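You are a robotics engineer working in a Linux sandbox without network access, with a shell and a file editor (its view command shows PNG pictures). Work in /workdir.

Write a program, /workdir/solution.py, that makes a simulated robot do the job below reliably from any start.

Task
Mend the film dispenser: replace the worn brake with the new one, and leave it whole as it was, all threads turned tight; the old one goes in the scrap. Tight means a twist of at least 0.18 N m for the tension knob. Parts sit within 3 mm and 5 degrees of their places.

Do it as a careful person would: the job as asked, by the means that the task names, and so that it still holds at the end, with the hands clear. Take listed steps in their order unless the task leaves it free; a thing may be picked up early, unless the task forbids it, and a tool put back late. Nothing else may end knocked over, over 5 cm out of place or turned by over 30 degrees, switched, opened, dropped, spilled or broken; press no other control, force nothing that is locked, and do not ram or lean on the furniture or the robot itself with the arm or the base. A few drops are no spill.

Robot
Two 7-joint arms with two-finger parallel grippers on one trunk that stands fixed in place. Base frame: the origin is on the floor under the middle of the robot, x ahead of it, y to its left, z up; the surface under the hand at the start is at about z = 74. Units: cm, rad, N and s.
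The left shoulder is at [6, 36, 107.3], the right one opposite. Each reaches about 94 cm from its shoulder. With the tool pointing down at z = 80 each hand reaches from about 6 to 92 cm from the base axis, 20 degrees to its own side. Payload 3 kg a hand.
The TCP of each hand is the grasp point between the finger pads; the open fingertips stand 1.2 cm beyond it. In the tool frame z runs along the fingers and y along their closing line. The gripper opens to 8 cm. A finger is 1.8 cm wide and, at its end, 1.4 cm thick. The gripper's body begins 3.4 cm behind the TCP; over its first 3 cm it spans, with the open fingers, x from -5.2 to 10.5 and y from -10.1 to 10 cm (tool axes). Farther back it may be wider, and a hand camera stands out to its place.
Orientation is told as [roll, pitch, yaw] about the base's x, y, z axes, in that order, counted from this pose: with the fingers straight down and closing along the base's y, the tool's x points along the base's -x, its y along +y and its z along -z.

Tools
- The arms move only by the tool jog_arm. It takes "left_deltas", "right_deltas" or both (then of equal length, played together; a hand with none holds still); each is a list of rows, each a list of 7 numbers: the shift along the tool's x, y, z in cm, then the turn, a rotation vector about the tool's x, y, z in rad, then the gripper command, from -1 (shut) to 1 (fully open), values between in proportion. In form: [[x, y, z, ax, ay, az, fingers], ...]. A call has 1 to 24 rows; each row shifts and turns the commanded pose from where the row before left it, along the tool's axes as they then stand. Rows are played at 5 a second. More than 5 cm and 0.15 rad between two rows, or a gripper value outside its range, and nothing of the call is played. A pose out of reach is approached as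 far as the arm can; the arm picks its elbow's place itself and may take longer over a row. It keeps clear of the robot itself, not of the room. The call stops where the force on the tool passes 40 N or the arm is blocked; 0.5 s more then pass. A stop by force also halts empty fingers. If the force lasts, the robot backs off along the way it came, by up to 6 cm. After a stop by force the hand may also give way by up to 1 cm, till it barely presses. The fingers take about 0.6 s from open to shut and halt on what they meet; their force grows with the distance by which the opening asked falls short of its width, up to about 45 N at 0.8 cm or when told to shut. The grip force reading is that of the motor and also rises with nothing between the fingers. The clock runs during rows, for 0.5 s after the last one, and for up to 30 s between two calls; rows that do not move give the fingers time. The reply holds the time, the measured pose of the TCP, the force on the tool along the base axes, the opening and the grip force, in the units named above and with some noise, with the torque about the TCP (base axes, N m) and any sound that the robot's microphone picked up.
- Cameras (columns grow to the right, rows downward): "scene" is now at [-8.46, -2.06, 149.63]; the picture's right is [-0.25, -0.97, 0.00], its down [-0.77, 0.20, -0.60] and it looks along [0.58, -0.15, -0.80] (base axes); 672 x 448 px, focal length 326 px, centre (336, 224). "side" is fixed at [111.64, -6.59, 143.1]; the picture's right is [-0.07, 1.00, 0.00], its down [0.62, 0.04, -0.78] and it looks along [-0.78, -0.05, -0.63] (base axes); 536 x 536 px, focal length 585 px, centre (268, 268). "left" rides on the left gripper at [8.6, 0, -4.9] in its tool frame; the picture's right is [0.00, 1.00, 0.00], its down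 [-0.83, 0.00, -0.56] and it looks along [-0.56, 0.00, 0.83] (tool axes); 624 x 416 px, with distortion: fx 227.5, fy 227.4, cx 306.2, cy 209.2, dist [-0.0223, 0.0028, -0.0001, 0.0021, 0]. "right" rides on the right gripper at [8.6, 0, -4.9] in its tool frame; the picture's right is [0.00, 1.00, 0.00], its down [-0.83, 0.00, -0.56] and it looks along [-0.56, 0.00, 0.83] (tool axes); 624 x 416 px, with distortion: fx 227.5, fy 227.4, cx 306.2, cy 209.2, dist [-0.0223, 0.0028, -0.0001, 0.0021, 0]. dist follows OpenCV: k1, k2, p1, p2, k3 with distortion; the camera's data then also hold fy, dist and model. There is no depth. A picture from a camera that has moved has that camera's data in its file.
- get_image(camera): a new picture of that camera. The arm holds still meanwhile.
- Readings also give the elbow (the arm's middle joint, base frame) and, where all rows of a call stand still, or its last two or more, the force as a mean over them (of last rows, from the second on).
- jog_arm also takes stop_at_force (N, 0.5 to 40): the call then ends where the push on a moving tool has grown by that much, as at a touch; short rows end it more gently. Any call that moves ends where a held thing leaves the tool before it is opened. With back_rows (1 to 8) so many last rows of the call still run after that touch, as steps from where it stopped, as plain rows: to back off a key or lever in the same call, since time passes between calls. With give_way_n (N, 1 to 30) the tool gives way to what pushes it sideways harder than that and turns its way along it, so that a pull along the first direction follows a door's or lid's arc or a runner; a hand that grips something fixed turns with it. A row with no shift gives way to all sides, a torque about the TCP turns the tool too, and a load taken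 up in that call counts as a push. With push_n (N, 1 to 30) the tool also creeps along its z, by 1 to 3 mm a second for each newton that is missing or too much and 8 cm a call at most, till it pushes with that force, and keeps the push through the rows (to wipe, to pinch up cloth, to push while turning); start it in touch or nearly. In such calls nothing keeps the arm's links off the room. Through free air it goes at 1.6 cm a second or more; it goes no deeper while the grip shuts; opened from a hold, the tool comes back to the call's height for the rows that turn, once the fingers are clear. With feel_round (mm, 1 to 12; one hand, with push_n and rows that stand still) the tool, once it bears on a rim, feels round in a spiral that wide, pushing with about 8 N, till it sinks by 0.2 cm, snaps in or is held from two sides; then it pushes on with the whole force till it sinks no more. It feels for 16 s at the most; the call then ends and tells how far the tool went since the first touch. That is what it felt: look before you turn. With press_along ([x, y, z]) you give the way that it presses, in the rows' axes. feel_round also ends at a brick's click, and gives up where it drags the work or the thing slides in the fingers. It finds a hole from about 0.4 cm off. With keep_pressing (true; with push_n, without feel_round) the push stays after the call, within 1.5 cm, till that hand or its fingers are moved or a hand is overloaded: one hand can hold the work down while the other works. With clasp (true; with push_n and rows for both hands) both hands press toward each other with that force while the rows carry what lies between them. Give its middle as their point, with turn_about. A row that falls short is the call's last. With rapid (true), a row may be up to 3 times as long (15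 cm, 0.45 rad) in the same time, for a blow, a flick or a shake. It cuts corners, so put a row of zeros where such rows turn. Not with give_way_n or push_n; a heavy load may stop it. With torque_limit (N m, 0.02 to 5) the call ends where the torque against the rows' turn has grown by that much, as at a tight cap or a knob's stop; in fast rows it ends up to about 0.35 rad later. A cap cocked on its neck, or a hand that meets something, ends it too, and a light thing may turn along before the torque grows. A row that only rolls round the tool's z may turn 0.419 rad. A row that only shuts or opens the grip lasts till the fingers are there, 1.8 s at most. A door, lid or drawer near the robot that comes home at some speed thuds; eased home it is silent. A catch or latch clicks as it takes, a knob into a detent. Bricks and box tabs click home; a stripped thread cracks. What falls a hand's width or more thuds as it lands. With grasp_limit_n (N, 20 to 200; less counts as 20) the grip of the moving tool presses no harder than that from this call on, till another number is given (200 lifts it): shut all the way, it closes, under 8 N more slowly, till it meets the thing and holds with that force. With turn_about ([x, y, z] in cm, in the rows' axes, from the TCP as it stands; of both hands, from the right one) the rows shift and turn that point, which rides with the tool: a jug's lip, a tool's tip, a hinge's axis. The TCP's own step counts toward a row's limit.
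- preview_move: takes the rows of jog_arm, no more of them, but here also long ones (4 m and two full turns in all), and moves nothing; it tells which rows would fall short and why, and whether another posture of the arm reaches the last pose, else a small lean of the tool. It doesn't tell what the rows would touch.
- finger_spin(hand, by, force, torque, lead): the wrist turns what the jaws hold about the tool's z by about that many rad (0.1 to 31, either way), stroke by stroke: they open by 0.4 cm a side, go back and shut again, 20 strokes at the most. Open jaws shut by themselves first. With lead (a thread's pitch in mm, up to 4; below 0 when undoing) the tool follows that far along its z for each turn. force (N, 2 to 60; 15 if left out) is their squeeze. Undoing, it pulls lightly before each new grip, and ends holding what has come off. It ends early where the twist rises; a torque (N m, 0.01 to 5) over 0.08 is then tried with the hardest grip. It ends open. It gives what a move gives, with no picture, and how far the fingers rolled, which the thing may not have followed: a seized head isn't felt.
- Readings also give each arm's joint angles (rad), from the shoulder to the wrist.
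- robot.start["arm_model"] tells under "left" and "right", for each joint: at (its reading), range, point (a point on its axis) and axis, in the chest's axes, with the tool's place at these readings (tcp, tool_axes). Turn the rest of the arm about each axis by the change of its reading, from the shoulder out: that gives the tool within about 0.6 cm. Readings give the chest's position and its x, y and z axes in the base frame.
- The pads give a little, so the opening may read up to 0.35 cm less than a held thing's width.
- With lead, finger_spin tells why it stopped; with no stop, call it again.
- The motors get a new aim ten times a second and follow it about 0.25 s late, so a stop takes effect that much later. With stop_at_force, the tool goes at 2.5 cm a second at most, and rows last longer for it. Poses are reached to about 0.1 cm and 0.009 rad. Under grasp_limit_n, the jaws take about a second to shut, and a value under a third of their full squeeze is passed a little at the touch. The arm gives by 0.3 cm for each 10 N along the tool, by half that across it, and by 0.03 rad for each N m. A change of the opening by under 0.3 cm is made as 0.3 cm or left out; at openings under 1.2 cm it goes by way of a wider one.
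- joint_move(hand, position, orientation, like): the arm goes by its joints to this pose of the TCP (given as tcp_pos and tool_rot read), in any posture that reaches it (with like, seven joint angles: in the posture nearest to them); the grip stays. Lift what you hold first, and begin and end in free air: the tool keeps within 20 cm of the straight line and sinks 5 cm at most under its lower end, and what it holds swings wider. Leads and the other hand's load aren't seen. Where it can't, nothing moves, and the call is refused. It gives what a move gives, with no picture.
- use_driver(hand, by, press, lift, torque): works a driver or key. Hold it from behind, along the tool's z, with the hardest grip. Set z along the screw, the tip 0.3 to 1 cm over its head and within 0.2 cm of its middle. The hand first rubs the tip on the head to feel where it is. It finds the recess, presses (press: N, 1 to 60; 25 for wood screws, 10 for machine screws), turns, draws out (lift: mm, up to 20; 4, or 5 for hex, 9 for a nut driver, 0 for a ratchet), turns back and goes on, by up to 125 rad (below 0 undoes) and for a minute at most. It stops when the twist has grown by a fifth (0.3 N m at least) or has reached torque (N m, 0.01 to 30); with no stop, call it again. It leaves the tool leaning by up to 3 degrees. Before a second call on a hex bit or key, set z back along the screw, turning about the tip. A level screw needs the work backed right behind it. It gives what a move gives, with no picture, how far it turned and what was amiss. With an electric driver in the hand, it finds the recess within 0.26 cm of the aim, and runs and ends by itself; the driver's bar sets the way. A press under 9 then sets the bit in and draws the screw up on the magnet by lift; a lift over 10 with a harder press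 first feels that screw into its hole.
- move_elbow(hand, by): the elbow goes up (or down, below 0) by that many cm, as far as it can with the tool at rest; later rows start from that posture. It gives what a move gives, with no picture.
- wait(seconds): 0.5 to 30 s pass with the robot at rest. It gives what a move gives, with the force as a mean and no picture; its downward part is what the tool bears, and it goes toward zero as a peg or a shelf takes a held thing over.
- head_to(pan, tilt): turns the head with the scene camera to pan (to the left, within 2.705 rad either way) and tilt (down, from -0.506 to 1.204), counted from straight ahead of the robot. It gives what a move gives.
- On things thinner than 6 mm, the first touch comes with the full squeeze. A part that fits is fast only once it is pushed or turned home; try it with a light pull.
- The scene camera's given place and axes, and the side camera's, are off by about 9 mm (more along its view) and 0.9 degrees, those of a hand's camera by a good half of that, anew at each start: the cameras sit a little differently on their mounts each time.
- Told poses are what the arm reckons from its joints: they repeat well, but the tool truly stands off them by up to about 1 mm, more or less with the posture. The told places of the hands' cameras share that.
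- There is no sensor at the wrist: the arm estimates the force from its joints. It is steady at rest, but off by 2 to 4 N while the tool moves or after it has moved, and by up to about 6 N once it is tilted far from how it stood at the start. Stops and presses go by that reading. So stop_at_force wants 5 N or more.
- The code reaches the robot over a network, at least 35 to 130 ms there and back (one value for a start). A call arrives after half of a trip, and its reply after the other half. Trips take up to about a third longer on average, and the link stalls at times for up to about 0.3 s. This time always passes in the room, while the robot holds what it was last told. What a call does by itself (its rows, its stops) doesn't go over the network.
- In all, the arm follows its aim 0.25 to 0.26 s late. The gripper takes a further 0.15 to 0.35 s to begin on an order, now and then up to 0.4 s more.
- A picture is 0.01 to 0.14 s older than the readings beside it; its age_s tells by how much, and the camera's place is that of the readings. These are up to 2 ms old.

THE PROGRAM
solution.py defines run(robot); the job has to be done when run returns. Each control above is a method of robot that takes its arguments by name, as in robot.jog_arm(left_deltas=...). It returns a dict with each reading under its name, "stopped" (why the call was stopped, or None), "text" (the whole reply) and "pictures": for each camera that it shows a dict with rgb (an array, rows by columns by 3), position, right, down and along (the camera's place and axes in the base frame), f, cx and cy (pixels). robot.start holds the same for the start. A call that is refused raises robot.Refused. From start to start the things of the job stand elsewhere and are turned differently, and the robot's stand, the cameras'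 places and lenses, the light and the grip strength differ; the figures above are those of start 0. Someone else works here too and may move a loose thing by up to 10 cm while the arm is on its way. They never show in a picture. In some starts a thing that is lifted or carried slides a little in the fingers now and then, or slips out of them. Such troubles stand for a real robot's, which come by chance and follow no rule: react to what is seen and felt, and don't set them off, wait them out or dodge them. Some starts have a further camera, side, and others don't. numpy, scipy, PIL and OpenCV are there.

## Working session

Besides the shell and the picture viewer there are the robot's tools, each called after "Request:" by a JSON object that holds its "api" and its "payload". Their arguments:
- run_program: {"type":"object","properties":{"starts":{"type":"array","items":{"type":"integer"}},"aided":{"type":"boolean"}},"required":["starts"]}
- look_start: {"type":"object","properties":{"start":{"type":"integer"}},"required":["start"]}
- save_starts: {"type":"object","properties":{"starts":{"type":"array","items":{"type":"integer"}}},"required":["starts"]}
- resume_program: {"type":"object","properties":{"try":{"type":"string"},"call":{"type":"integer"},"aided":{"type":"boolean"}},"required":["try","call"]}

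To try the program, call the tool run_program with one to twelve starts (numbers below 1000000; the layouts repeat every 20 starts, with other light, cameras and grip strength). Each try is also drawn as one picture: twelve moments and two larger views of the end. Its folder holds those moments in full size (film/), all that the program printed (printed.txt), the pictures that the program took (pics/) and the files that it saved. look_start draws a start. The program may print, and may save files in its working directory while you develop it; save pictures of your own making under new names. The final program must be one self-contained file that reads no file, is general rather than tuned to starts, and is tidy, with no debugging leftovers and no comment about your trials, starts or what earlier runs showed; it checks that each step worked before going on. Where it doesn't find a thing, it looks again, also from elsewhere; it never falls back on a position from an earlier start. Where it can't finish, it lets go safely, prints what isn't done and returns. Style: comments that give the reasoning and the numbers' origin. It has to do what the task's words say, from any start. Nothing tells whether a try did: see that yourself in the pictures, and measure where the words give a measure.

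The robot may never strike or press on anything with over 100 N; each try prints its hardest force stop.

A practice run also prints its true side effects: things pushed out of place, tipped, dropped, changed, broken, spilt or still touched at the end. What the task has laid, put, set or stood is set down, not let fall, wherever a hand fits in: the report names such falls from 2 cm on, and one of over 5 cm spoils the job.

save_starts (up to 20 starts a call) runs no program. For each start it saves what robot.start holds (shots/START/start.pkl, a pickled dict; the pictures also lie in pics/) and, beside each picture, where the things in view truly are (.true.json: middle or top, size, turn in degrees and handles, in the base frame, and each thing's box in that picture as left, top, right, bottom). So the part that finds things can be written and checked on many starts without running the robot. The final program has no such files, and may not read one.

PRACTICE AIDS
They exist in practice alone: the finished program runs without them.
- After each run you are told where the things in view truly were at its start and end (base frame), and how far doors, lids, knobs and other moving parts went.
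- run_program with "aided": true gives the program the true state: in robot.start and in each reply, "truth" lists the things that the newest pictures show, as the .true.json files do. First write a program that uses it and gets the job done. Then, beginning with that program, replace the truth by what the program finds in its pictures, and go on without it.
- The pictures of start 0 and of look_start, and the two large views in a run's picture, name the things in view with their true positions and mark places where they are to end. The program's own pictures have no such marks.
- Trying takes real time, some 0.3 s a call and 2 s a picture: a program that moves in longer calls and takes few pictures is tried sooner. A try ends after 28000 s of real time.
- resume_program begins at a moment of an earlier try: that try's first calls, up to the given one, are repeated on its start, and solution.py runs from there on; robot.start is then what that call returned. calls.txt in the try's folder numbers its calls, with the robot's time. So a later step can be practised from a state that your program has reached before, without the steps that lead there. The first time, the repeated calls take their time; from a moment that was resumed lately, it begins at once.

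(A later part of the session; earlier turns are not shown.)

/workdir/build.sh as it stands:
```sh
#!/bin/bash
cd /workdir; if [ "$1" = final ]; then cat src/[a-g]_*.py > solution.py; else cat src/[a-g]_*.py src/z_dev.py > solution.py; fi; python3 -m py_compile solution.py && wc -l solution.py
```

```bash
cd /workdir && sed -n 1,380p src/g_job.py
```

```text
# ---------------------------------------------------------------- keeping track of things

class Bench:
    """What is where, and how the right hand gets about to see it."""

    def __init__(self, robot):
        self.robot = robot
        self.hand = Hand(robot, 'right')
        self.mount = np.zeros(6)
        self.ground = self.stand = None
        self.on_rod = [WORN, ROLL, HUB, KNOB]
        self.loose = {}             # the bodies on the table, by kind
        self.strays = {}            # the kinds to be looked for, each with the place to begin at
        self.held = None            # the body in the fingers, in the tool's frame
        self.hub_in_roll = True
        self.knob_up = 0.0          # how far the knob on the rod stands over its seat
        self.failed_at = []         # the poses at which a step went wrong: others are tried first

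    def with_hub(self, body):
        return [body, hub_in(body)] if body.kind is ROLL and self.hub_in_roll else [body]

    def bodies(self, but=()):
        loose = [b for kind, body in self.loose.items() if kind not in but for b in self.with_hub(body)]
        return [b for b in stack(self.stand, self.on_rod) if b.kind not in but] + loose

    def carried(self):
        return self.with_hub(self.held.moved(self.hand.at, self.hand.axes)) if self.held else []

    def body_of(self, kind):
        if kind in self.on_rod:
            return Body(kind, self.stand + (SEAT[kind] + self.knob_up * (kind is KNOB)) * UP)
        return self.loose[kind]

    def stands(self, body):
        """Whether the body is upright on the table itself."""
        return body.axis[2] > 0.98 and abs(body.foot[2] - self.stand[2]) < 0.35

    def support(self, points):
        """The spots under these points: on the table, the stand's dome or the tray's floor."""
        height = np.interp(apart(points, self.stand), [WORN.radius, DISC.radius], [SEAT[WORN], DISC.height], right=0)
        if TRAY in self.loose:
            height = np.where(self.loose[TRAY].gap_to(points) < 0, TRAY_FLOOR, height)
        return points * [1, 1, 0] + np.multiply.outer(self.stand[2] + height, UP)

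    def hovering(self, body):
        """How far the body is above what it would rest on."""
        points = np.vstack([body.contour(body.middle)[0], body.foot])
        return (points - self.support(points))[:, 2].min()

    def is_another(self, body):
        """Whether another known part stands there: the two brakes look much alike."""
        return any(apart(body.middle, other.middle) < 2.5 for kind, other in self.loose.items()
                   if kind not in (body.kind, TRAY) and body.kind is not TRAY)

    # ---- getting about

    def clash(self, poses, points, but=()):
        """How deep the arm lies in things. A search leads far afield, so it takes no chances."""
        shapes = np.array([arm_shape(pose, points) for pose in poses])
        return self.ground.clash(self.bodies(but), shapes, wary=bool(self.strays))

    def costs(self, poses, opening, but=()):
        """What speaks against each pose. Under 0.5 it is comfortable; a touch alone makes about 1."""
        clash = self.clash(poses, hand_points(opening), but)
        failed = [any(apart(pos, was[0]) < 4 and np.linalg.norm(angles - was[1]) < 0.5 for was in self.failed_at)
                  for pos, angles in poses]
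        return clash / 3 + np.array([strain(pose) for pose in poses]) ** 2 + 2 * np.array(failed)

    def options(self, grip, spot, opening, but=(), pitch=None):
        """The poses all round that rest a part, held like this, on the spot, and their costs.
        Each takes on some of its neighbours' cost, so the middle of a gap wins over its edge."""
        poses = [pose_for(grip, spot, yaw, pitch) for yaw in yaws_at(spot)]
        costs = self.costs(poses, opening, but)
        return poses, np.convolve(np.pad(np.minimum(costs, 5), 1, 'edge'), [0.15, 0, 0.15], 'valid') + costs

    def route(self, goal, plumb):
        """Up, across and down to the goal, 1.5 cm over all that is between. With plumb the fingers
        point down on the way across, which keeps the wrist from turning over."""
        hand, points = self.hand, hand_points(8)
        if self.held:
            rim = self.held.kind.radius * np.vstack([circle(8), [0, 0, 0]]) @ self.held.axes.T
            points = np.vstack([points, rim + self.held.foot, rim + self.held.at(self.held.kind.height)])
        top = max(hand.pos[2], goal[0][2])
        while True:
            way = [(np.array([*pos[:2], top]), angles) for pos, angles in ((hand.pos, hand.angles), goal)]
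            if plumb:
                way[1:1] = [(pos, UP * np.clip(angles[2], bearing(pos) - 1.7, bearing(pos) + 3.3)) for pos, angles in way]
            swept = [(pos - UP, angles) for pos, angles in hand.poses(way, 1.5, 0.1) if pos[2] > top - 0.01]
            if top > self.stand[2] + 31 or not self.clash(swept, points).any():
                return [*way, goal]
            top += 2

    def travel(self, poses, costs, rise, back=0.0):
        """Go to hover over the cheapest of the poses that the arm can take, and return that pose.
        The pose is tried with a margin, for it will be corrected once the hand has had a look."""
        hand = self.hand
        hand.follow()
        pace = (3.0, 0.2) if self.held else (4.5, 0.35)
        costs = costs + 0.06 * np.array([abs(angles[2] - hand.angles[2]) for _, angles in poses])
        for k in np.argsort(costs)[:12]:
            pos, angles = poses[k]
            margin = [(pos - 0.5 * UP + off * level(bearing(pos)), angles + 0.1 * off * UP) for off in (-1, 1)]
            for plumb in (False, True):
                way = self.route((pos + rise * UP + back * level(angles[2]), angles), plumb)
                if hand.can_follow(way + margin):
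                    hand.move(way[:-1], *pace)
                    hand.raise_elbow()
                    hand.move(way[-1:], *pace)
                    return poses[k]
        raise Unreachable('the arm finds no way to a place')

    # ---- looking

    def look(self):
        hand = self.hand
        picture = hand.call('get_image', camera='right')['pictures']['right']
        fingers = [Body(FINGER, hand.at + side * (hand.width / 2 + 0.8) * hand.axes[:, 1], hand.axes) for side in (-1, 1)]
        view = View(picture, self.mount, fingers)
        if self.ground:
            self.ground.carve(view, self.bodies() + self.carried())
        return view

    def look_at(self, spot, twists, height=14):
        """Slanting views of a spot, one for each twist (the yaw, counted from the spot's bearing).
        With the hand 8 cm back, the camera sees it from about 40 degrees."""
        poses = [(spot - back * level(yaw) + (height + more) * UP, yaw * UP)
                 for yaw in yaws_at(spot)[::2] for back, more in ((8, 0), (8, 7), (0, 0), (16, 18))]
        poses = [pose for pose, clash in zip(poses, self.clash(poses, hand_points(8))) if not clash]
        views = []
        for twist in sorted(twists, key=lambda twist: abs(bearing(spot) + twist - self.hand.angles[2])):
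            wish = [abs(angles[2] - bearing(spot) - twist) + 0.05 * abs(apart(pos, spot) - 8) + 0.02 * pos[2]
                    for pos, angles in poses]
            self.travel(poses, self.costs(poses, 8) + wish, 0)
            views.append(self.look())
            views[-1].fingers += self.carried()
        return views

    def find_stand(self):
        """The stand in the head's picture: a blue disc with the green roll on it. If it isn't
        seen, the arm gets out of the way and the head looks elsewhere."""
        for pan in (None, 0, -0.5, 0.5):
            if pan is not None:
                self.hand.move([(np.array([35, -55, TABLE + 38]), -0.5 * UP)])
                self.hand.call('head_to', pan=pan, tilt=0.85)
            view = View(self.hand.call('get_image', camera='scene')['pictures']['scene'])
            disc, score = locate(view, [Body(DISC, [55, -5, TABLE])], 45)
            if score > 0.45:
                bodies = stack(disc.foot, [KNOB, HUB, ROLL])
                if view.contrast(bodies[-1], bodies[:-1])[0] > 0.35:
                    return view, disc.foot
        raise Trouble('the dispenser was not found')

    def survey(self):
        """Look at the dispenser from all round: that calibrates the hand's camera, places the
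        stand to a millimetre, and maps the table."""
        hand, left = self.hand, Hand(self.robot, 'left')
        left.move([(np.array([28, 62, TABLE + 40]), left.angles)])      # out of sight and reach
        overview, rough = self.find_stand()
        ahead, views = bearing(rough), []
        slant = -2.1 if apart(rough, SHOULDER) > 62 else -1.5           # keeps the wrist in reach
        for out, aside, height, pitch, twist in (
                (-6, -6, 32, 0, 0), (-7, 0, 31, 0, 2.8), (0, 0, 22, 0, 2.8), (0, 0, 22, 0, 1.2),
                (-3, 4, 30, 0, -1.4), (0, 0, 25, 0.8, slant), (0, 0, 23, 0, -0.4)):
            pos = rough + out * level(ahead) + aside * level(ahead + np.pi / 2) + height * UP
            way = [(pos, np.array([0, pitch, ahead + twist]))]
            if hand.can_follow(way):
                hand.move(way)
                views.append(self.look())
        self.calibrate(views, rough)
        overview.remount(np.r_[(self.stand - rough) @ overview.told_axes, 0, 0, 0])
        self.ground = Ground(self.stand)
        for view in (overview, *views):
            self.ground.carve(view, self.bodies())
        self.ground.clear(Body(DISC, self.stand))
        for kind, poses in ((NEW, [Body(NEW, self.stand)]), (TRAY, ways_to_rest(TRAY, self.stand))):
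            sightings = [locate(view, poses, 33, self.bodies()) for view in (overview, *views[::4])]
            body, score = max(sightings, key=lambda s: s[1])
            if score > 0.45:
                self.loose[kind] = body
                self.ground.clear(body)
            else:
                self.strays[kind] = self.stand

    def calibrate(self, views, rough):
        """The dispenser is its own target: one place for it and one mount must fit all views."""
        if len(views) < 4:
            raise Trouble('the dispenser is out of reach')
        shift, mount = (1, 1, 0.3), [0.6] * 3 + [0.01] * 3      # the told errors: 6 mm, half a degree
        middle = np.median([locate(view, [Body(DISC, rough)], 6, slack=1)[0].foot for view in views], 0)
        bodies = stack(np.array([*middle[:2], rough[2]]), [ROLL, HUB, KNOB])
        (disc,), _ = fit(views, bodies[:1], shift, mount=mount, others=bodies[1:], reaches=(20, 12, 8))
        bodies, _ = fit(views, stack(disc.foot, [ROLL, HUB, KNOB]), shift, mount=mount, reaches=(8, 5))
        bodies[-1] = spun(views, bodies[-1], bodies[:-1])
        bodies, quality = fit(views, bodies, shift, mount=mount)
        if quality < 0.55:
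            raise Trouble('the dispenser could not be measured')
        self.mount, self.stand = views[0].mount, bodies[0].foot

    def measure_stand(self, view):
        """Place the stand anew; True if it has stayed within 1.5 cm. The knob is left out of the
        fit, since its height and its lobes change."""
        kinds = [kind for kind in self.on_rod if kind is not KNOB]
        disc, score = locate(view, [Body(DISC, self.stand)], 12, self.bodies(but=(DISC,)) + self.carried())
        if score < 0.3:
            raise Trouble('the stand was lost from sight')
        before, self.stand = self.stand, np.array([*disc.foot[:2], self.stand[2]])
        others = self.bodies(but=(DISC, ROD, *kinds)) + self.carried()
        bodies, _ = fit([view], stack(self.stand, kinds), (0.5, 0.5, 0.05), others=others)
        self.stand = np.array([*bodies[0].foot[:2], self.stand[2]])
        return apart(self.stand, before) < 1.5

    def measure_loose(self, kind, view):
        """Place a loose part anew; True if it has stayed within 1.5 cm. If it isn't there, it is
        sought up to 12 cm off, where it takes a better match to believe it."""
        last = self.loose[kind]
        others = self.bodies(but=(kind, TRAY)) + self.carried() + self.with_hub(last)[1:]
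        body, score = locate(view, [last], 0, others)
        if score < 0.45:
            moved = locate(view, ways_to_rest(TRAY, last.foot) if kind is TRAY else [last], 12, others)
            if moved[1] > 0.45 and not self.is_another(moved[0]):
                body, score = moved
        if score < 0.15:
            self.lose(kind, last.middle)
            raise Trouble('the %s is not where it was' % kind.name)
        if len(self.with_hub(body)) > 1:    # the glossy roll's own outline is faint
            body = fit([view], self.with_hub(body), (0.3, 0.3, 0.05), others=others[:-1], reaches=(4, 2, 2))[0][0]
        body.foot[2] = last.foot[2]
        self.loose[kind] = body
        return apart(body.foot, last.foot) < 1.5

    def measure_held(self, view):
        """Place the part between the fingers anew; False if it has to be taken afresh.

        The pads let it slide along x and z and turn about y only. On a short part a tilt under
        7 degrees is within the fit's error, so there the axis is kept as it was taken.
        """
        shift, tilt, axes = (0.4, 0.02, 0.4), (0, 0.1, 0), self.hand.axes
        taken = self.carried()
        if self.held.kind in (KNOB, HUB):   # their outlines are lost in the gripper's shadow
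            return abs(slide_of(view, taken[0])) < 0.35
        bodies, _ = fit([view], taken, shift, tilt, axes, reaches=(14, 8, 5, 3))
        straight = bodies[0].axis @ taken[0].axis > np.cos(0.12)
        if straight and self.held.kind is not ROLL:
            bodies, tilt = [taken[0].moved(bodies[0].middle - taken[0].middle)], (0, 0, 0)
        bodies, _ = fit([view], bodies, shift, tilt, axes, reaches=(4, 3, 2, 2))
        self.held = bodies[0].seen_from(self.hand.at, axes)
        return straight

    # ---- finding what has gone astray

    def lose(self, kind, near):
        self.loose.pop(kind, None)
        self.strays[kind] = np.array([*near[:2], self.stand[2]])

    def inspect(self, kind, spot):
        """How a part lies within 2.5 cm of this spot, from three sides: body, score and views."""
        spot = self.support(spot)
        views = self.look_at(spot, (-1.0, 0.8, 2.6))
        others, shifts = self.bodies(but=(TRAY,)), grid(np.arange(-2.5, 2.6, 0.5))
        guesses = []
        for pose in ways_to_rest(kind, spot):
            scores = sum(view.contrast(pose, others, shifts) for view in views)
            guesses.append((pose.moved(shifts[scores.argmax()]), scores.max()))

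        def rated(guess):
            """Ways of lying that look alike differ in height, so one that hovers counts less."""
            body, score = refine(views, guess, [0.5] * 3, [0.15 * (kind is not TRAY)] * 2 + [0.15], others)
            return body, score * (0.6 + 0.4 * np.exp(-(self.hovering(body) / 0.4) ** 2)), views

        likely = guesses[:2] + sorted(guesses[2:], key=lambda g: -g[1])[:4]
        best = max((rated(guess) for guess, _ in likely), key=lambda r: r[1])
        if kind is TRAY:
            return best
        over = best[0].reversed()
        return max(best, rated(over.moved(-self.hovering(over) * UP)), key=lambda r: r[1])

    def candidates(self, kind, near):
        """Spots where the part may be: that place itself, then what shows of its colour from high
        above it and from four more places, and all that twice over. What lies where the table
        was bare comes first; what seems to lie within something tall is a mark on that."""
        ahead = level(bearing(near))
        for centre in 2 * [near, *(near + 22 * turn(UP * angle) @ ahead for angle in (-1.6, 1.6, 3.1, 0))]:
            if centre is near:
                yield near
            reach = apart(centre, SHOULDER)
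            centre = centre + level(bearing(centre)) * (np.clip(reach, 42, 70) - reach)
            try:
                views = self.look_at(centre, (-0.8, 2.4), 28)
            except Unreachable:
                continue
            found = [(body.middle, score + 0.4 * (self.ground.height_at(body.middle) == 0)) for view in views
                     for body, score in search(view, ways_to_rest(kind, centre), 36, self.bodies(but=(TRAY,)), 6)
                     if self.ground.height_at(body.middle) < 12 and not self.is_another(body)]
            tried = []
            for spot, _ in sorted(found, key=lambda f: -f[1]):
                if len(tried) < 3 and apart(spot, SHOULDER) < 88 and all(apart(spot, t) > 3 for t in tried):
                    tried.append(spot)
                    yield spot

    def has_fallen_home(self, kind):
        """Whether a part that was let go over the rod has slid down it."""
        view, = self.look_at(self.stand + 8 * UP, [np.clip(self.hand.angles[2] - bearing(self.stand), -1, 2.6)])
        self.measure_stand(view)
        seat = Body(kind, self.stand + (SEAT[kind] + THREAD * (kind is KNOB)) * UP)
        body, score = refine([view], seat, (0.3, 0.3, 0.05), (0, 0, 0), self.bodies() + self.with_hub(seat)[1:])
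        return score > 0.3 and apart(body.foot, self.stand) < 0.5

    def recover(self, kind):
        """Find a stray part, and note how it lies."""
        near = self.strays[kind]
        if kind is not TRAY and apart(near, self.stand) < 3 and self.has_fallen_home(kind):
            self.on_rod += [b.kind for b in self.with_hub(Body(kind, near))]
            self.hub_in_roll |= kind is HUB
            del self.strays[kind]
            return
        for spot in self.candidates(kind, near):
            try:
                body, score, views = self.inspect(kind, spot)
            except Unreachable:
                continue
            # Where something stood all along, it takes a better match to believe it.
            if score > (0.5 if self.ground.height_at(body.middle) else 0.25) and not self.is_another(body):
                break
        else:
            raise LookupError('the %s is nowhere to be seen' % kind.name)
        del self.strays[kind]
        if kind is ROLL:
            body = self.sort_out_hub(body, views)
        if self.stands(body):
            body = type(body)(kind, [*body.foot[:2], self.stand[2]], turn(UP * np.arctan2(*body.axes[1::-1, 0])))
        self.loose[kind] = body
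        self.ground.clear(body)

    def sort_out_hub(self, roll, views):
        """The roll with its top at the end that holds the hub; if none does, the hub has strayed."""
        ends = sorted([roll, roll.reversed()], key=lambda end: -end.axis[2])[:1 if abs(roll.axis[2]) > 0.5 else 2]
        if not self.hub_in_roll:
            return ends[0]
        scores = [refine(views, hub_in(end), [0.2] * 3, (0, 0, 0), [end, *self.bodies()])[1] for end in ends]
        if max(scores) < 0.2:
            self.hub_in_roll = False
            self.lose(HUB, roll.middle)
        return ends[np.argmax(scores)]


# ---------------------------------------------------------------- the job

class Job(Bench):
    TIGHT = 0.35    # N m: the 0.18 asked for, and as much again for the arm's estimate of torques

    def __init__(self, robot):
        super().__init__(robot)
        self.well_held = False      # the part is held upright and by its own grip, fit for the rod
        self.undone = 0.0           # how far the knob was turned to get it off, rad
        self.threaded = self.tight = self.checked = False

    def scrapped(self):
        return WORN in self.loose and TRAY in self.loose and self.loose[TRAY].gap_to(self.loose[WORN].middle) < -1.5

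    def wanted(self):
        """The part that goes onto the rod next, once the worn brake is off it."""
        missing = [kind for kind in (NEW, ROLL, HUB, KNOB) if kind not in self.on_rod]
        return missing[0] if missing and WORN not in self.on_rod else None

    # ---- taking

    def approach(self, kind):
        """Put the open fingers round a part, after a last look at it from just above, in case it
        was moved meanwhile. Returns whether that is the part's own grip."""
        hand, on_rod = self.hand, kind in self.on_rod
        but = (DISC, ROD, *self.on_rod) if on_rod else (kind,)
        for _ in range(4):
            part = self.body_of(kind)
            poses, costs = self.options(GRIP[kind], part.foot, width_of(GRIP[kind]) + 2.5, but)
            own_grip = on_rod or (self.stands(part) and costs.min() < 1.2)
            if not own_grip:
                poses, tilts = grasps(part, self.stand[2])
                costs = self.costs(poses, 2 * kind.radius + 2, but) + 2 * np.maximum(tilts - 0.2, 0)
```

```bash
cd /workdir && sed -n 381,780p src/g_job.py
```

```text
                costs += [0.3 * abs(angles[1]) for _, angles in poses]
            # The camera needs some distance, and the fingers pass 3 cm over the rod's tip.
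            rise = max(6.0, self.stand[2] + ROD.height + 3.2 - poses[0][0][2]) if on_rod else 6.0
            hand.opening = 8.0
            pos, angles = self.travel(poses, costs, rise)
            if self.measure_stand(self.look()) if on_rod else self.measure_loose(kind, self.look()):
                break
        else:
            raise Trouble('the %s does not stay in its place' % kind.name)
        found = self.body_of(kind)
        grip = part.seen_from(pos, tool_axes(angles))
        if abs(found.axis[2]) < 0.9:    # lying, it may have rolled round a little
            angles = angles + np.cross(part.axis, found.axis)[2] / (1 - found.axis[2] ** 2) * UP
        pos = found.foot - tool_axes(angles) @ grip.foot
        hand.opening = min(8.0, width_of(grip) + 2.5)
        hand.settle(pos + (rise - 1) * UP, angles)
        if not hand.feel(pos[2], 8, 0.5):
            raise Trouble('the hand met something on its way to the %s' % kind.name)
        return own_grip

    def take(self, kind):
        hand = self.hand
        self.well_held = self.approach(kind)
        grip = self.body_of(kind).seen_from(hand.at, hand.axes)
        grip.foot[1] -= grip.middle[1]      # the fingers centre it
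        hand.grip(0)
        # The opening reads up to 3.5 mm short. A part taken as it lies may be caught at any step.
        least, most = (width_of(grip),) * 2 if self.well_held else (2.9, 2 * kind.radius)
        if not least - 0.55 < hand.width < most + 0.35:
            if kind in self.loose:
                self.lose(kind, hand.at)
            raise Trouble('the fingers missed the %s' % kind.name)
        if kind is KNOB and kind in self.on_rod:
            self.unscrew()
            self.knob_up = THREAD
        if kind in self.on_rod:
            del self.on_rod[self.on_rod.index(kind):]
        self.loose.pop(kind, None)
        self.hold(grip)
        self.lift()

    def hold(self, grip):
        """Note what the fingers hold. The opening may shrink a little as a part settles in them,
        but not on the roll: if that slips, they close on the hub, which is just 4 mm narrower."""
        self.held = grip
        self.hand.least_width = self.hand.width - (0.25 if grip.kind is ROLL else 0.7)

    def lift(self):
        """Raise the hand and what it holds straight up by 3 cm, or off the rod, but no higher than
        it takes to pass over the rod's tip."""
        hand = self.hand
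        lowest = min([hand.at[2] - 1.5] + [body.lowest for body in self.carried()])
        by = min(self.stand[2] + ROD.height + 1.5 - lowest, np.inf if apart(hand.at, self.stand) < 2 else 3)
        if by > 0 and not hand.feel(hand.at[2] + by, 15, 0.3):
            raise Trouble('the hand does not come free')

    # ---- putting down

    def lower(self, pos):
        """Lower the held part till it rests: up to 1.2 cm under this place of the TCP or, since it
        may have slid to the very fingertips, 2.2 cm over it."""
        return self.hand.feel(pos[2] - 1.2, 6, 1.2 + 2.2)

    def release(self, by):
        """Open the fingers by this much and leave upward, to where the camera sees the part."""
        hand, self.held = self.hand, None
        hand.grip(min(8.0, hand.width + by))
        hand.rise(max(8.0, self.stand[2] + ROD.height + 3.2 - hand.pos[2]) if apart(hand.at, self.stand) < 2 else 8.0)

    def tray_options(self, grip, but=()):
        """From the side, the gripper's body would meet the tray's rim; at a pitch of 0.8 it stays
        over it, and the brake drops flat from a slant of 19 degrees. The fingers open along the tray."""
        tray = self.loose[TRAY]
        pitch = np.clip(parking_pitch(grip), -0.3, 0.8)
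        poses, costs = self.options(grip, tray.foot + TRAY_FLOOR * UP, width_of(grip) + 1, (TRAY, *but), pitch)
        return poses, costs + [0.3 * (level(angles[2]) @ tray.axes[:, 1]) ** 2 for _, angles in poses]

    def later_grips(self):
        """The slanting poses still to come, which need much room round them."""
        later, stand = [], (DISC, ROD, *self.on_rod)
        if NEW not in self.on_rod:
            later.append(self.options(GRIP[NEW], self.stand + SEAT[NEW] * UP, 6, stand))
        if NEW in self.loose:
            later.append(self.options(GRIP[NEW], self.loose[NEW].foot, 6, (NEW, *self.on_rod[1:])))
        if TRAY in self.loose and not self.scrapped():
            later.append(self.tray_options(GRIP[WORN], self.on_rod[1:]))
        return later

    def free_spots(self, kind):
        """Spots to stand a part on, best first: roomy, near, and out of the way of later grips."""
        room, spots = self.ground.room(self.bodies())[::2, ::2], self.ground.cells[::2, ::2]
        away = apart(spots, self.stand)
        good = (room > kind.radius + 1.5) & (away > 12) & (away < 35)
        spots, cost = spots[good], (0.03 * away + 0.05 * np.maximum(0, kind.radius + 6 - room) ** 2)[good]
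        cost += [strain((spot, bearing(spot) * UP)) ** 2 for spot in spots]
        # The turning hand sweeps 14 cm: so near anything tall, the part would be carried high.
        headroom = ndimage.distance_transform_edt(self.ground.obstacles([], wary=False) < 18)
        cost += 0.1 * np.maximum(0, 14 - headroom[::2, ::2][good])
        for poses, costs in self.later_grips():
            shapes = np.array([arm_shape(pose, hand_points(7)) for pose in poses])
            low = shapes[..., 2] - shapes[..., 3] < self.stand[2] + kind.height + 2.5
            for k, spot in enumerate(spots):
                blocked = (low & (apart(shapes[..., :3], spot) < shapes[..., 3] + kind.radius + 2.5)).any(1)
                cost[k] += np.sort(np.minimum(costs + 5 * blocked, 5))[:3].mean()
        return spots[np.argsort(cost)]

    def park(self):
        """Set the held part on a free spot of the table, as upright as its grip allows."""
        hand, kind = self.hand, self.held.kind
        pitch, choices = parking_pitch(self.held), []
        for spot in self.free_spots(kind)[:40]:
            poses, costs = self.options(self.held, spot, hand.width + 3, pitch=pitch)
            retake = self.options(GRIP[kind], spot, width_of(GRIP[kind]) + 2.5)[1].min()
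            choices.append((max(costs.min(), retake), spot, poses, costs))
            if choices[-1][0] < 0.5:
                break
        if not choices:
            raise Trouble('there is no free spot for the %s' % kind.name)
        _, spot, poses, costs = min(choices, key=lambda choice: choice[0])
        pos, _ = self.travel(poses, costs, 5.0)
        if not self.lower(pos):
            self.ground.height[apart(self.ground.cells, spot) < 5] = 4
            raise Trouble('something is in the way of the %s' % kind.name)
        self.release(2)
        if self.well_held:
            self.loose[kind] = Body(kind, spot)
            self.measure_loose(kind, self.look())
        else:
            self.lose(kind, spot)       # it is to be seen how it has come to rest

    def scrap(self):
        """Set the worn brake down on the floor of the tray, and see that it stays there."""
        hand = self.hand
        for _ in range(3):      # from 8 cm back, the brake does not hide the tray
            yaw = self.travel(*self.tray_options(self.held), 10.0, back=8.0)[1][2]
            if self.measure_loose(TRAY, self.look()):
                break
        poses, costs = self.tray_options(self.held)
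        pos, _ = self.travel(poses, costs + [abs(angles[2] - yaw) for _, angles in poses], 5.0)
        if not self.lower(pos):
            raise Trouble('the worn brake does not meet the floor of the tray')
        self.release(1.1)       # no wider, or the fingers shift the light tray
        hand.grip(8)
        self.loose[WORN] = Body(WORN, self.support(self.loose[TRAY].foot))
        self.measure_loose(WORN, self.look())

    def seat(self):
        """Lower the held part over the rod, as far as it goes by itself.

        The bores are 2 mm wider than the rod, and chamfered. If one misses all the same, the hand
        measures again, and then tries 2 mm to each side.
        """
        hand, kind = self.hand, self.held.kind
        rest = (SEAT[kind] + THREAD * (kind is KNOB)) * UP
        rise = ROD.height + 1.5 - rest[2]
        for miss, aside in enumerate([0 * UP, 0 * UP, *0.2 * circle(4)[[0, 2, 1, 3]]]):
            poses, costs = self.options(self.held, self.stand + rest, width_of(self.held) + 2.5, (DISC, ROD, *self.on_rod))
            if kind is KNOB:    # wound up, the wrist can begin with a long stroke
                costs -= [0.3 * (angles[2] - bearing(pos)) for pos, angles in poses]
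            yaw = self.travel(poses, costs, rise + 0.5, back=8.0 * (kind is NEW))[1][2]
            view = self.look()
            if not self.measure_held(view):
                break
            if not self.measure_stand(view):
                continue
            pos, angles = pose_for(self.held, self.stand + rest + turn(yaw * UP) @ aside, yaw)
            hand.settle(pos + (rise - 0.3) * UP, angles)
            # Whatever sticks on its way down is 2 cm or more too high, except for the knob.
            if hand.feel(pos[2] - 0.3, 7, 1.3) and (kind is not KNOB or self.screw_on()):
                self.on_rod += [body.kind for body in self.carried()]
                self.hub_in_roll |= kind is HUB
                self.release(2.5)
                return
            self.lift()
        self.well_held = False
        raise Trouble('the %s does not go onto the rod' % kind.name)

    # ---- the thread

    def stroke(self, twist, opening):
        """Turn the wrist to this twist, with shut fingers following the thread's lead."""
        hand = self.hand
        by = bearing(self.stand) + twist - hand.angles[2]
        lead = LEAD * by / (2 * np.pi) * (opening == 0)
        # The gripped knob bends the arm onto its own axis; giving in by half eases that load.
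        aside = (hand.at - hand.pos) * [0.5, 0.5, 0] * (opening > 0)
        hand.move([(hand.pos + aside + lead * UP, hand.angles + by * UP)], 1.0, 0.39, opening)
        self.knob_up = np.clip(self.knob_up + lead, 0, THREAD)
        if hand.width < 3.5:
            self.on_rod = [kind for kind in self.on_rod if kind is not KNOB]
            self.lose(KNOB, self.stand)
            raise Trouble('the knob fell off the rod')
        return abs(by)

    def knob_is_free(self):
        """A light pull: 3.5 mm on the commanded pose make some 10 N, less than the stand weighs."""
        before = self.hand.at[2]
        self.hand.rise(0.35)
        if self.hand.at[2] - before > 0.25:
            return True
        self.hand.rise(-0.35)
        return False

    def unscrew(self):
        """Turn the gripped knob off in strokes of 5 rad, the wrist's range less a margin."""
        hand = self.hand
        self.threaded = self.tight = False
        if self.knob_is_free():
            return
        if hand.angles[2] > bearing(self.stand) + 2.6:
            self.stroke(0, 5.8)
        # Only friction holds the stand, so the hand presses it down while the knob breaks loose.
        hand.grip(0)
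        hand.rise(-0.4)
        hand.move([(hand.pos, hand.angles + 0.6 * UP)], 1.0, 0.12)
        hand.rise(0.4)
        self.undone += 0.6
        for _ in range(14):
            self.undone += self.stroke(3.3, 0)
            if self.knob_is_free():
                return
            self.stroke(-1.7, 5.8)
        raise Trouble('the knob does not come off its thread')

    def screw(self, angle):
        """Turn the knob on by this angle; the fingers end shut on it."""
        while angle > 0.01:
            twist = self.hand.angles[2] - bearing(self.stand)
            if twist < -1.6:
                self.stroke(twist := 3.3, 5.8)
            angle -= self.stroke(max(-1.7, twist - angle), 0)

    def screw_on(self):
        """Run the held knob down to about a turn from its seat. False, and still holding it, if it
        has missed the rod or its thread has not caught."""
        hand, grip, self.knob_up = self.hand, self.held, THREAD
        # Turning under a light press helps it into its lead-in, which is 4 mm deep. Only there
        # does it stay when the fingers open, and there its thread catches within a turn.
        hand.rise(-0.12)
        turned = self.stroke(-1.7, 0)
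        hand.feel(hand.at[2] - 1, 7, 1)
        if self.carried()[0].foot[2] > self.stand[2] + ROD.height - 0.22:
            return False
        self.held, hand.least_width = None, 0.0
        self.on_rod.append(KNOB)
        hand.rise(-0.12)
        self.screw(9)
        if self.knob_is_free():
            self.on_rod.remove(KNOB)
            self.hold(grip)
            return False
        self.threaded = True
        self.screw(min(self.undone, 2 * np.pi * THREAD / LEAD) - turned - 9 - 6)
        return True

    def nudge(self):
        """Turn the hand on by 5 degrees, and return the twist on it once it is at rest."""
        hand = self.hand
        hand.move([(hand.pos, hand.angles - 0.08 * UP)], 1.0, 0.04)
        hand.call('wait', seconds=0.5)
        return hand.twist

    def holds_twist(self):
        """Nudge the knob on till it has held the wanted twist twice running; on its seat each nudge
        adds up to 0.2 N m. The arm's estimate is counted from the same move with open fingers."""
        hand = self.hand
        hand.move([(np.array([*hand.pos[:2], self.stand[2] + SEAT[KNOB] + 1.9]), hand.angles)], opening=5.8)
        idle = (self.nudge() + self.nudge()) / 2
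        hand.grip(0)
        hand.rise(-0.6)     # some 15 N, which keep the stand from turning along
        twists = [0]
        while len(twists) < 9 and min(twists[-2:]) < self.TIGHT:
            twists.append(self.nudge() - idle)
        hand.rise(0.6)
        return min(twists[-2:]) >= self.TIGHT

    def tighten(self):
        """Spin the knob till the twist rises, then measure it at rest."""
        hand = self.hand
        self.approach(KNOB)
        self.stroke(2.0, 5.8)
        reply = hand.call('finger_spin', hand='right', by=18, force=40, torque=0.3, lead=10 * LEAD)
        hand.follow()
        self.knob_up = 0.0
        self.tight = 'twist' in str(reply['stopped']) and self.holds_twist()
        self.release(2.5)
        if not self.tight:
            raise Trouble('the knob is not tight yet')

    def check(self):
        """Look at the finished dispenser from two sides, and into the tray."""
        views = self.look_at(self.stand + 8 * UP, (-0.6, 2.2))
        self.measure_stand(views[-1])
        for kind in (ROLL, KNOB):
            if np.mean([view.contrast(self.body_of(kind), self.bodies(but=(kind,))) for view in views]) < 0.25:
                raise Trouble('the %s is not seen in its place' % kind.name)
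        knob, _ = refine(views, self.body_of(KNOB), [0.3] * 3, (0, 0, 0), self.bodies(but=(KNOB,)))
        if knob.foot[2] > self.stand[2] + SEAT[KNOB] + 0.3:
            self.threaded = False
            raise Trouble('the knob is not down in its seat')
        self.measure_loose(WORN, *self.look_at(self.loose[TRAY].foot, [0]))
        self.checked = self.scrapped()

    # ---- the order of things

    def advance(self):
        """Do the one step that the state of things calls for."""
        tumbled = [kind for kind, body in self.loose.items() if kind not in (TRAY, WORN) and not self.stands(body)]
        if self.strays:
            self.recover(next(iter(self.strays)))
        elif self.held and self.held.kind is WORN:
            self.scrap()
        elif self.held and self.held.kind is self.wanted() and self.well_held:
            self.seat()
        elif self.held:
            self.park()
        elif tumbled:
            self.take(tumbled[0])
        elif KNOB in self.on_rod and not self.threaded:
            self.take(KNOB)
        elif WORN in self.on_rod and ROLL in self.on_rod:
            self.take(ROLL)
        elif not self.scrapped():
            self.take(WORN)
        elif self.wanted():
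            self.take(self.wanted())
        elif not self.tight:
            self.tighten()
        else:
            self.check()

    def back_off(self, trouble):
        """After a step that failed: note a fallen part, and get the hand clear."""
        hand, fallen = self.hand, None
        if isinstance(trouble, Dropped):
            fallen, self.held = self.held, None
            self.lose(fallen.kind, hand.at)
        else:
            self.failed_at.append((hand.at, hand.angles))
        hand.call('wait', seconds=4 if self.strays else 1)      # a round part rolls for a while
        hand.follow()
        if fallen and len(self.with_hub(fallen)) > 1 and hand.width > 3:    # the hub has stayed behind
            self.hub_in_roll = self.well_held = False
            self.hold(hub_in(fallen))
        if not self.held:
            hand.grip(min(8.0, hand.width + 2.5) if hand.width > 2 else 6)
        self.lift()

    def mend(self):
        """The job takes 14 steps if nothing goes wrong; a fall adds up to about 10."""
        self.survey()
        trouble, setbacks = None, 0
        for _ in range(70):
            try:
                if trouble:
                    self.back_off(trouble)
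                    trouble = None
                self.advance()
            except Trouble as setback:
                print('Setback:', setback)
                trouble, setbacks = setback, setbacks + 1
            if self.checked or setbacks > 10:
                return

    def let_go(self):
        """Leave things safe: what is held is stood on the table, and the hand goes up."""
        try:
            if self.held:
                self.lift()
                self.park()
        except Trouble as trouble:
            print('Setback:', trouble)
        if not self.held:
            self.hand.grip(8)
        self.hand.rise(max(0.0, TABLE + 28 - self.hand.pos[2]))

    def left_to_do(self):
        left = [] if self.scrapped() else ['the worn brake is not in the scrap']
        left += ['the %s is not on the rod' % kind.name for kind in (NEW, ROLL, HUB, KNOB) if kind not in self.on_rod]
        left += [] if self.tight else ['the knob has not been tightened']
        return left or ['the result could not be checked'] * (not self.checked)


def run(robot):
    job = Job(robot)
    for step in (job.mend, job.let_go):
        try:
            step()
        except Exception as trouble:    # whatever it is, the hand still has to let go
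            print('Giving up:', trouble)
    left = job.left_to_do()
    print('Not done: ' + '; '.join(left) + '.' if left else 'The dispenser is mended.')
```

```bash
cd /workdir && ./build.sh final && grep -n "truth\|_INJECT\|pickle\|open(" solution.py; awk 'length>125' solution.py | wc -l; python3 -m pyflakes solution.py 2>&1 | head; cp solution.py /tmp/final_024.py
```

```text
1579 solution.py
0
python3.13: No module named pyflakes
```

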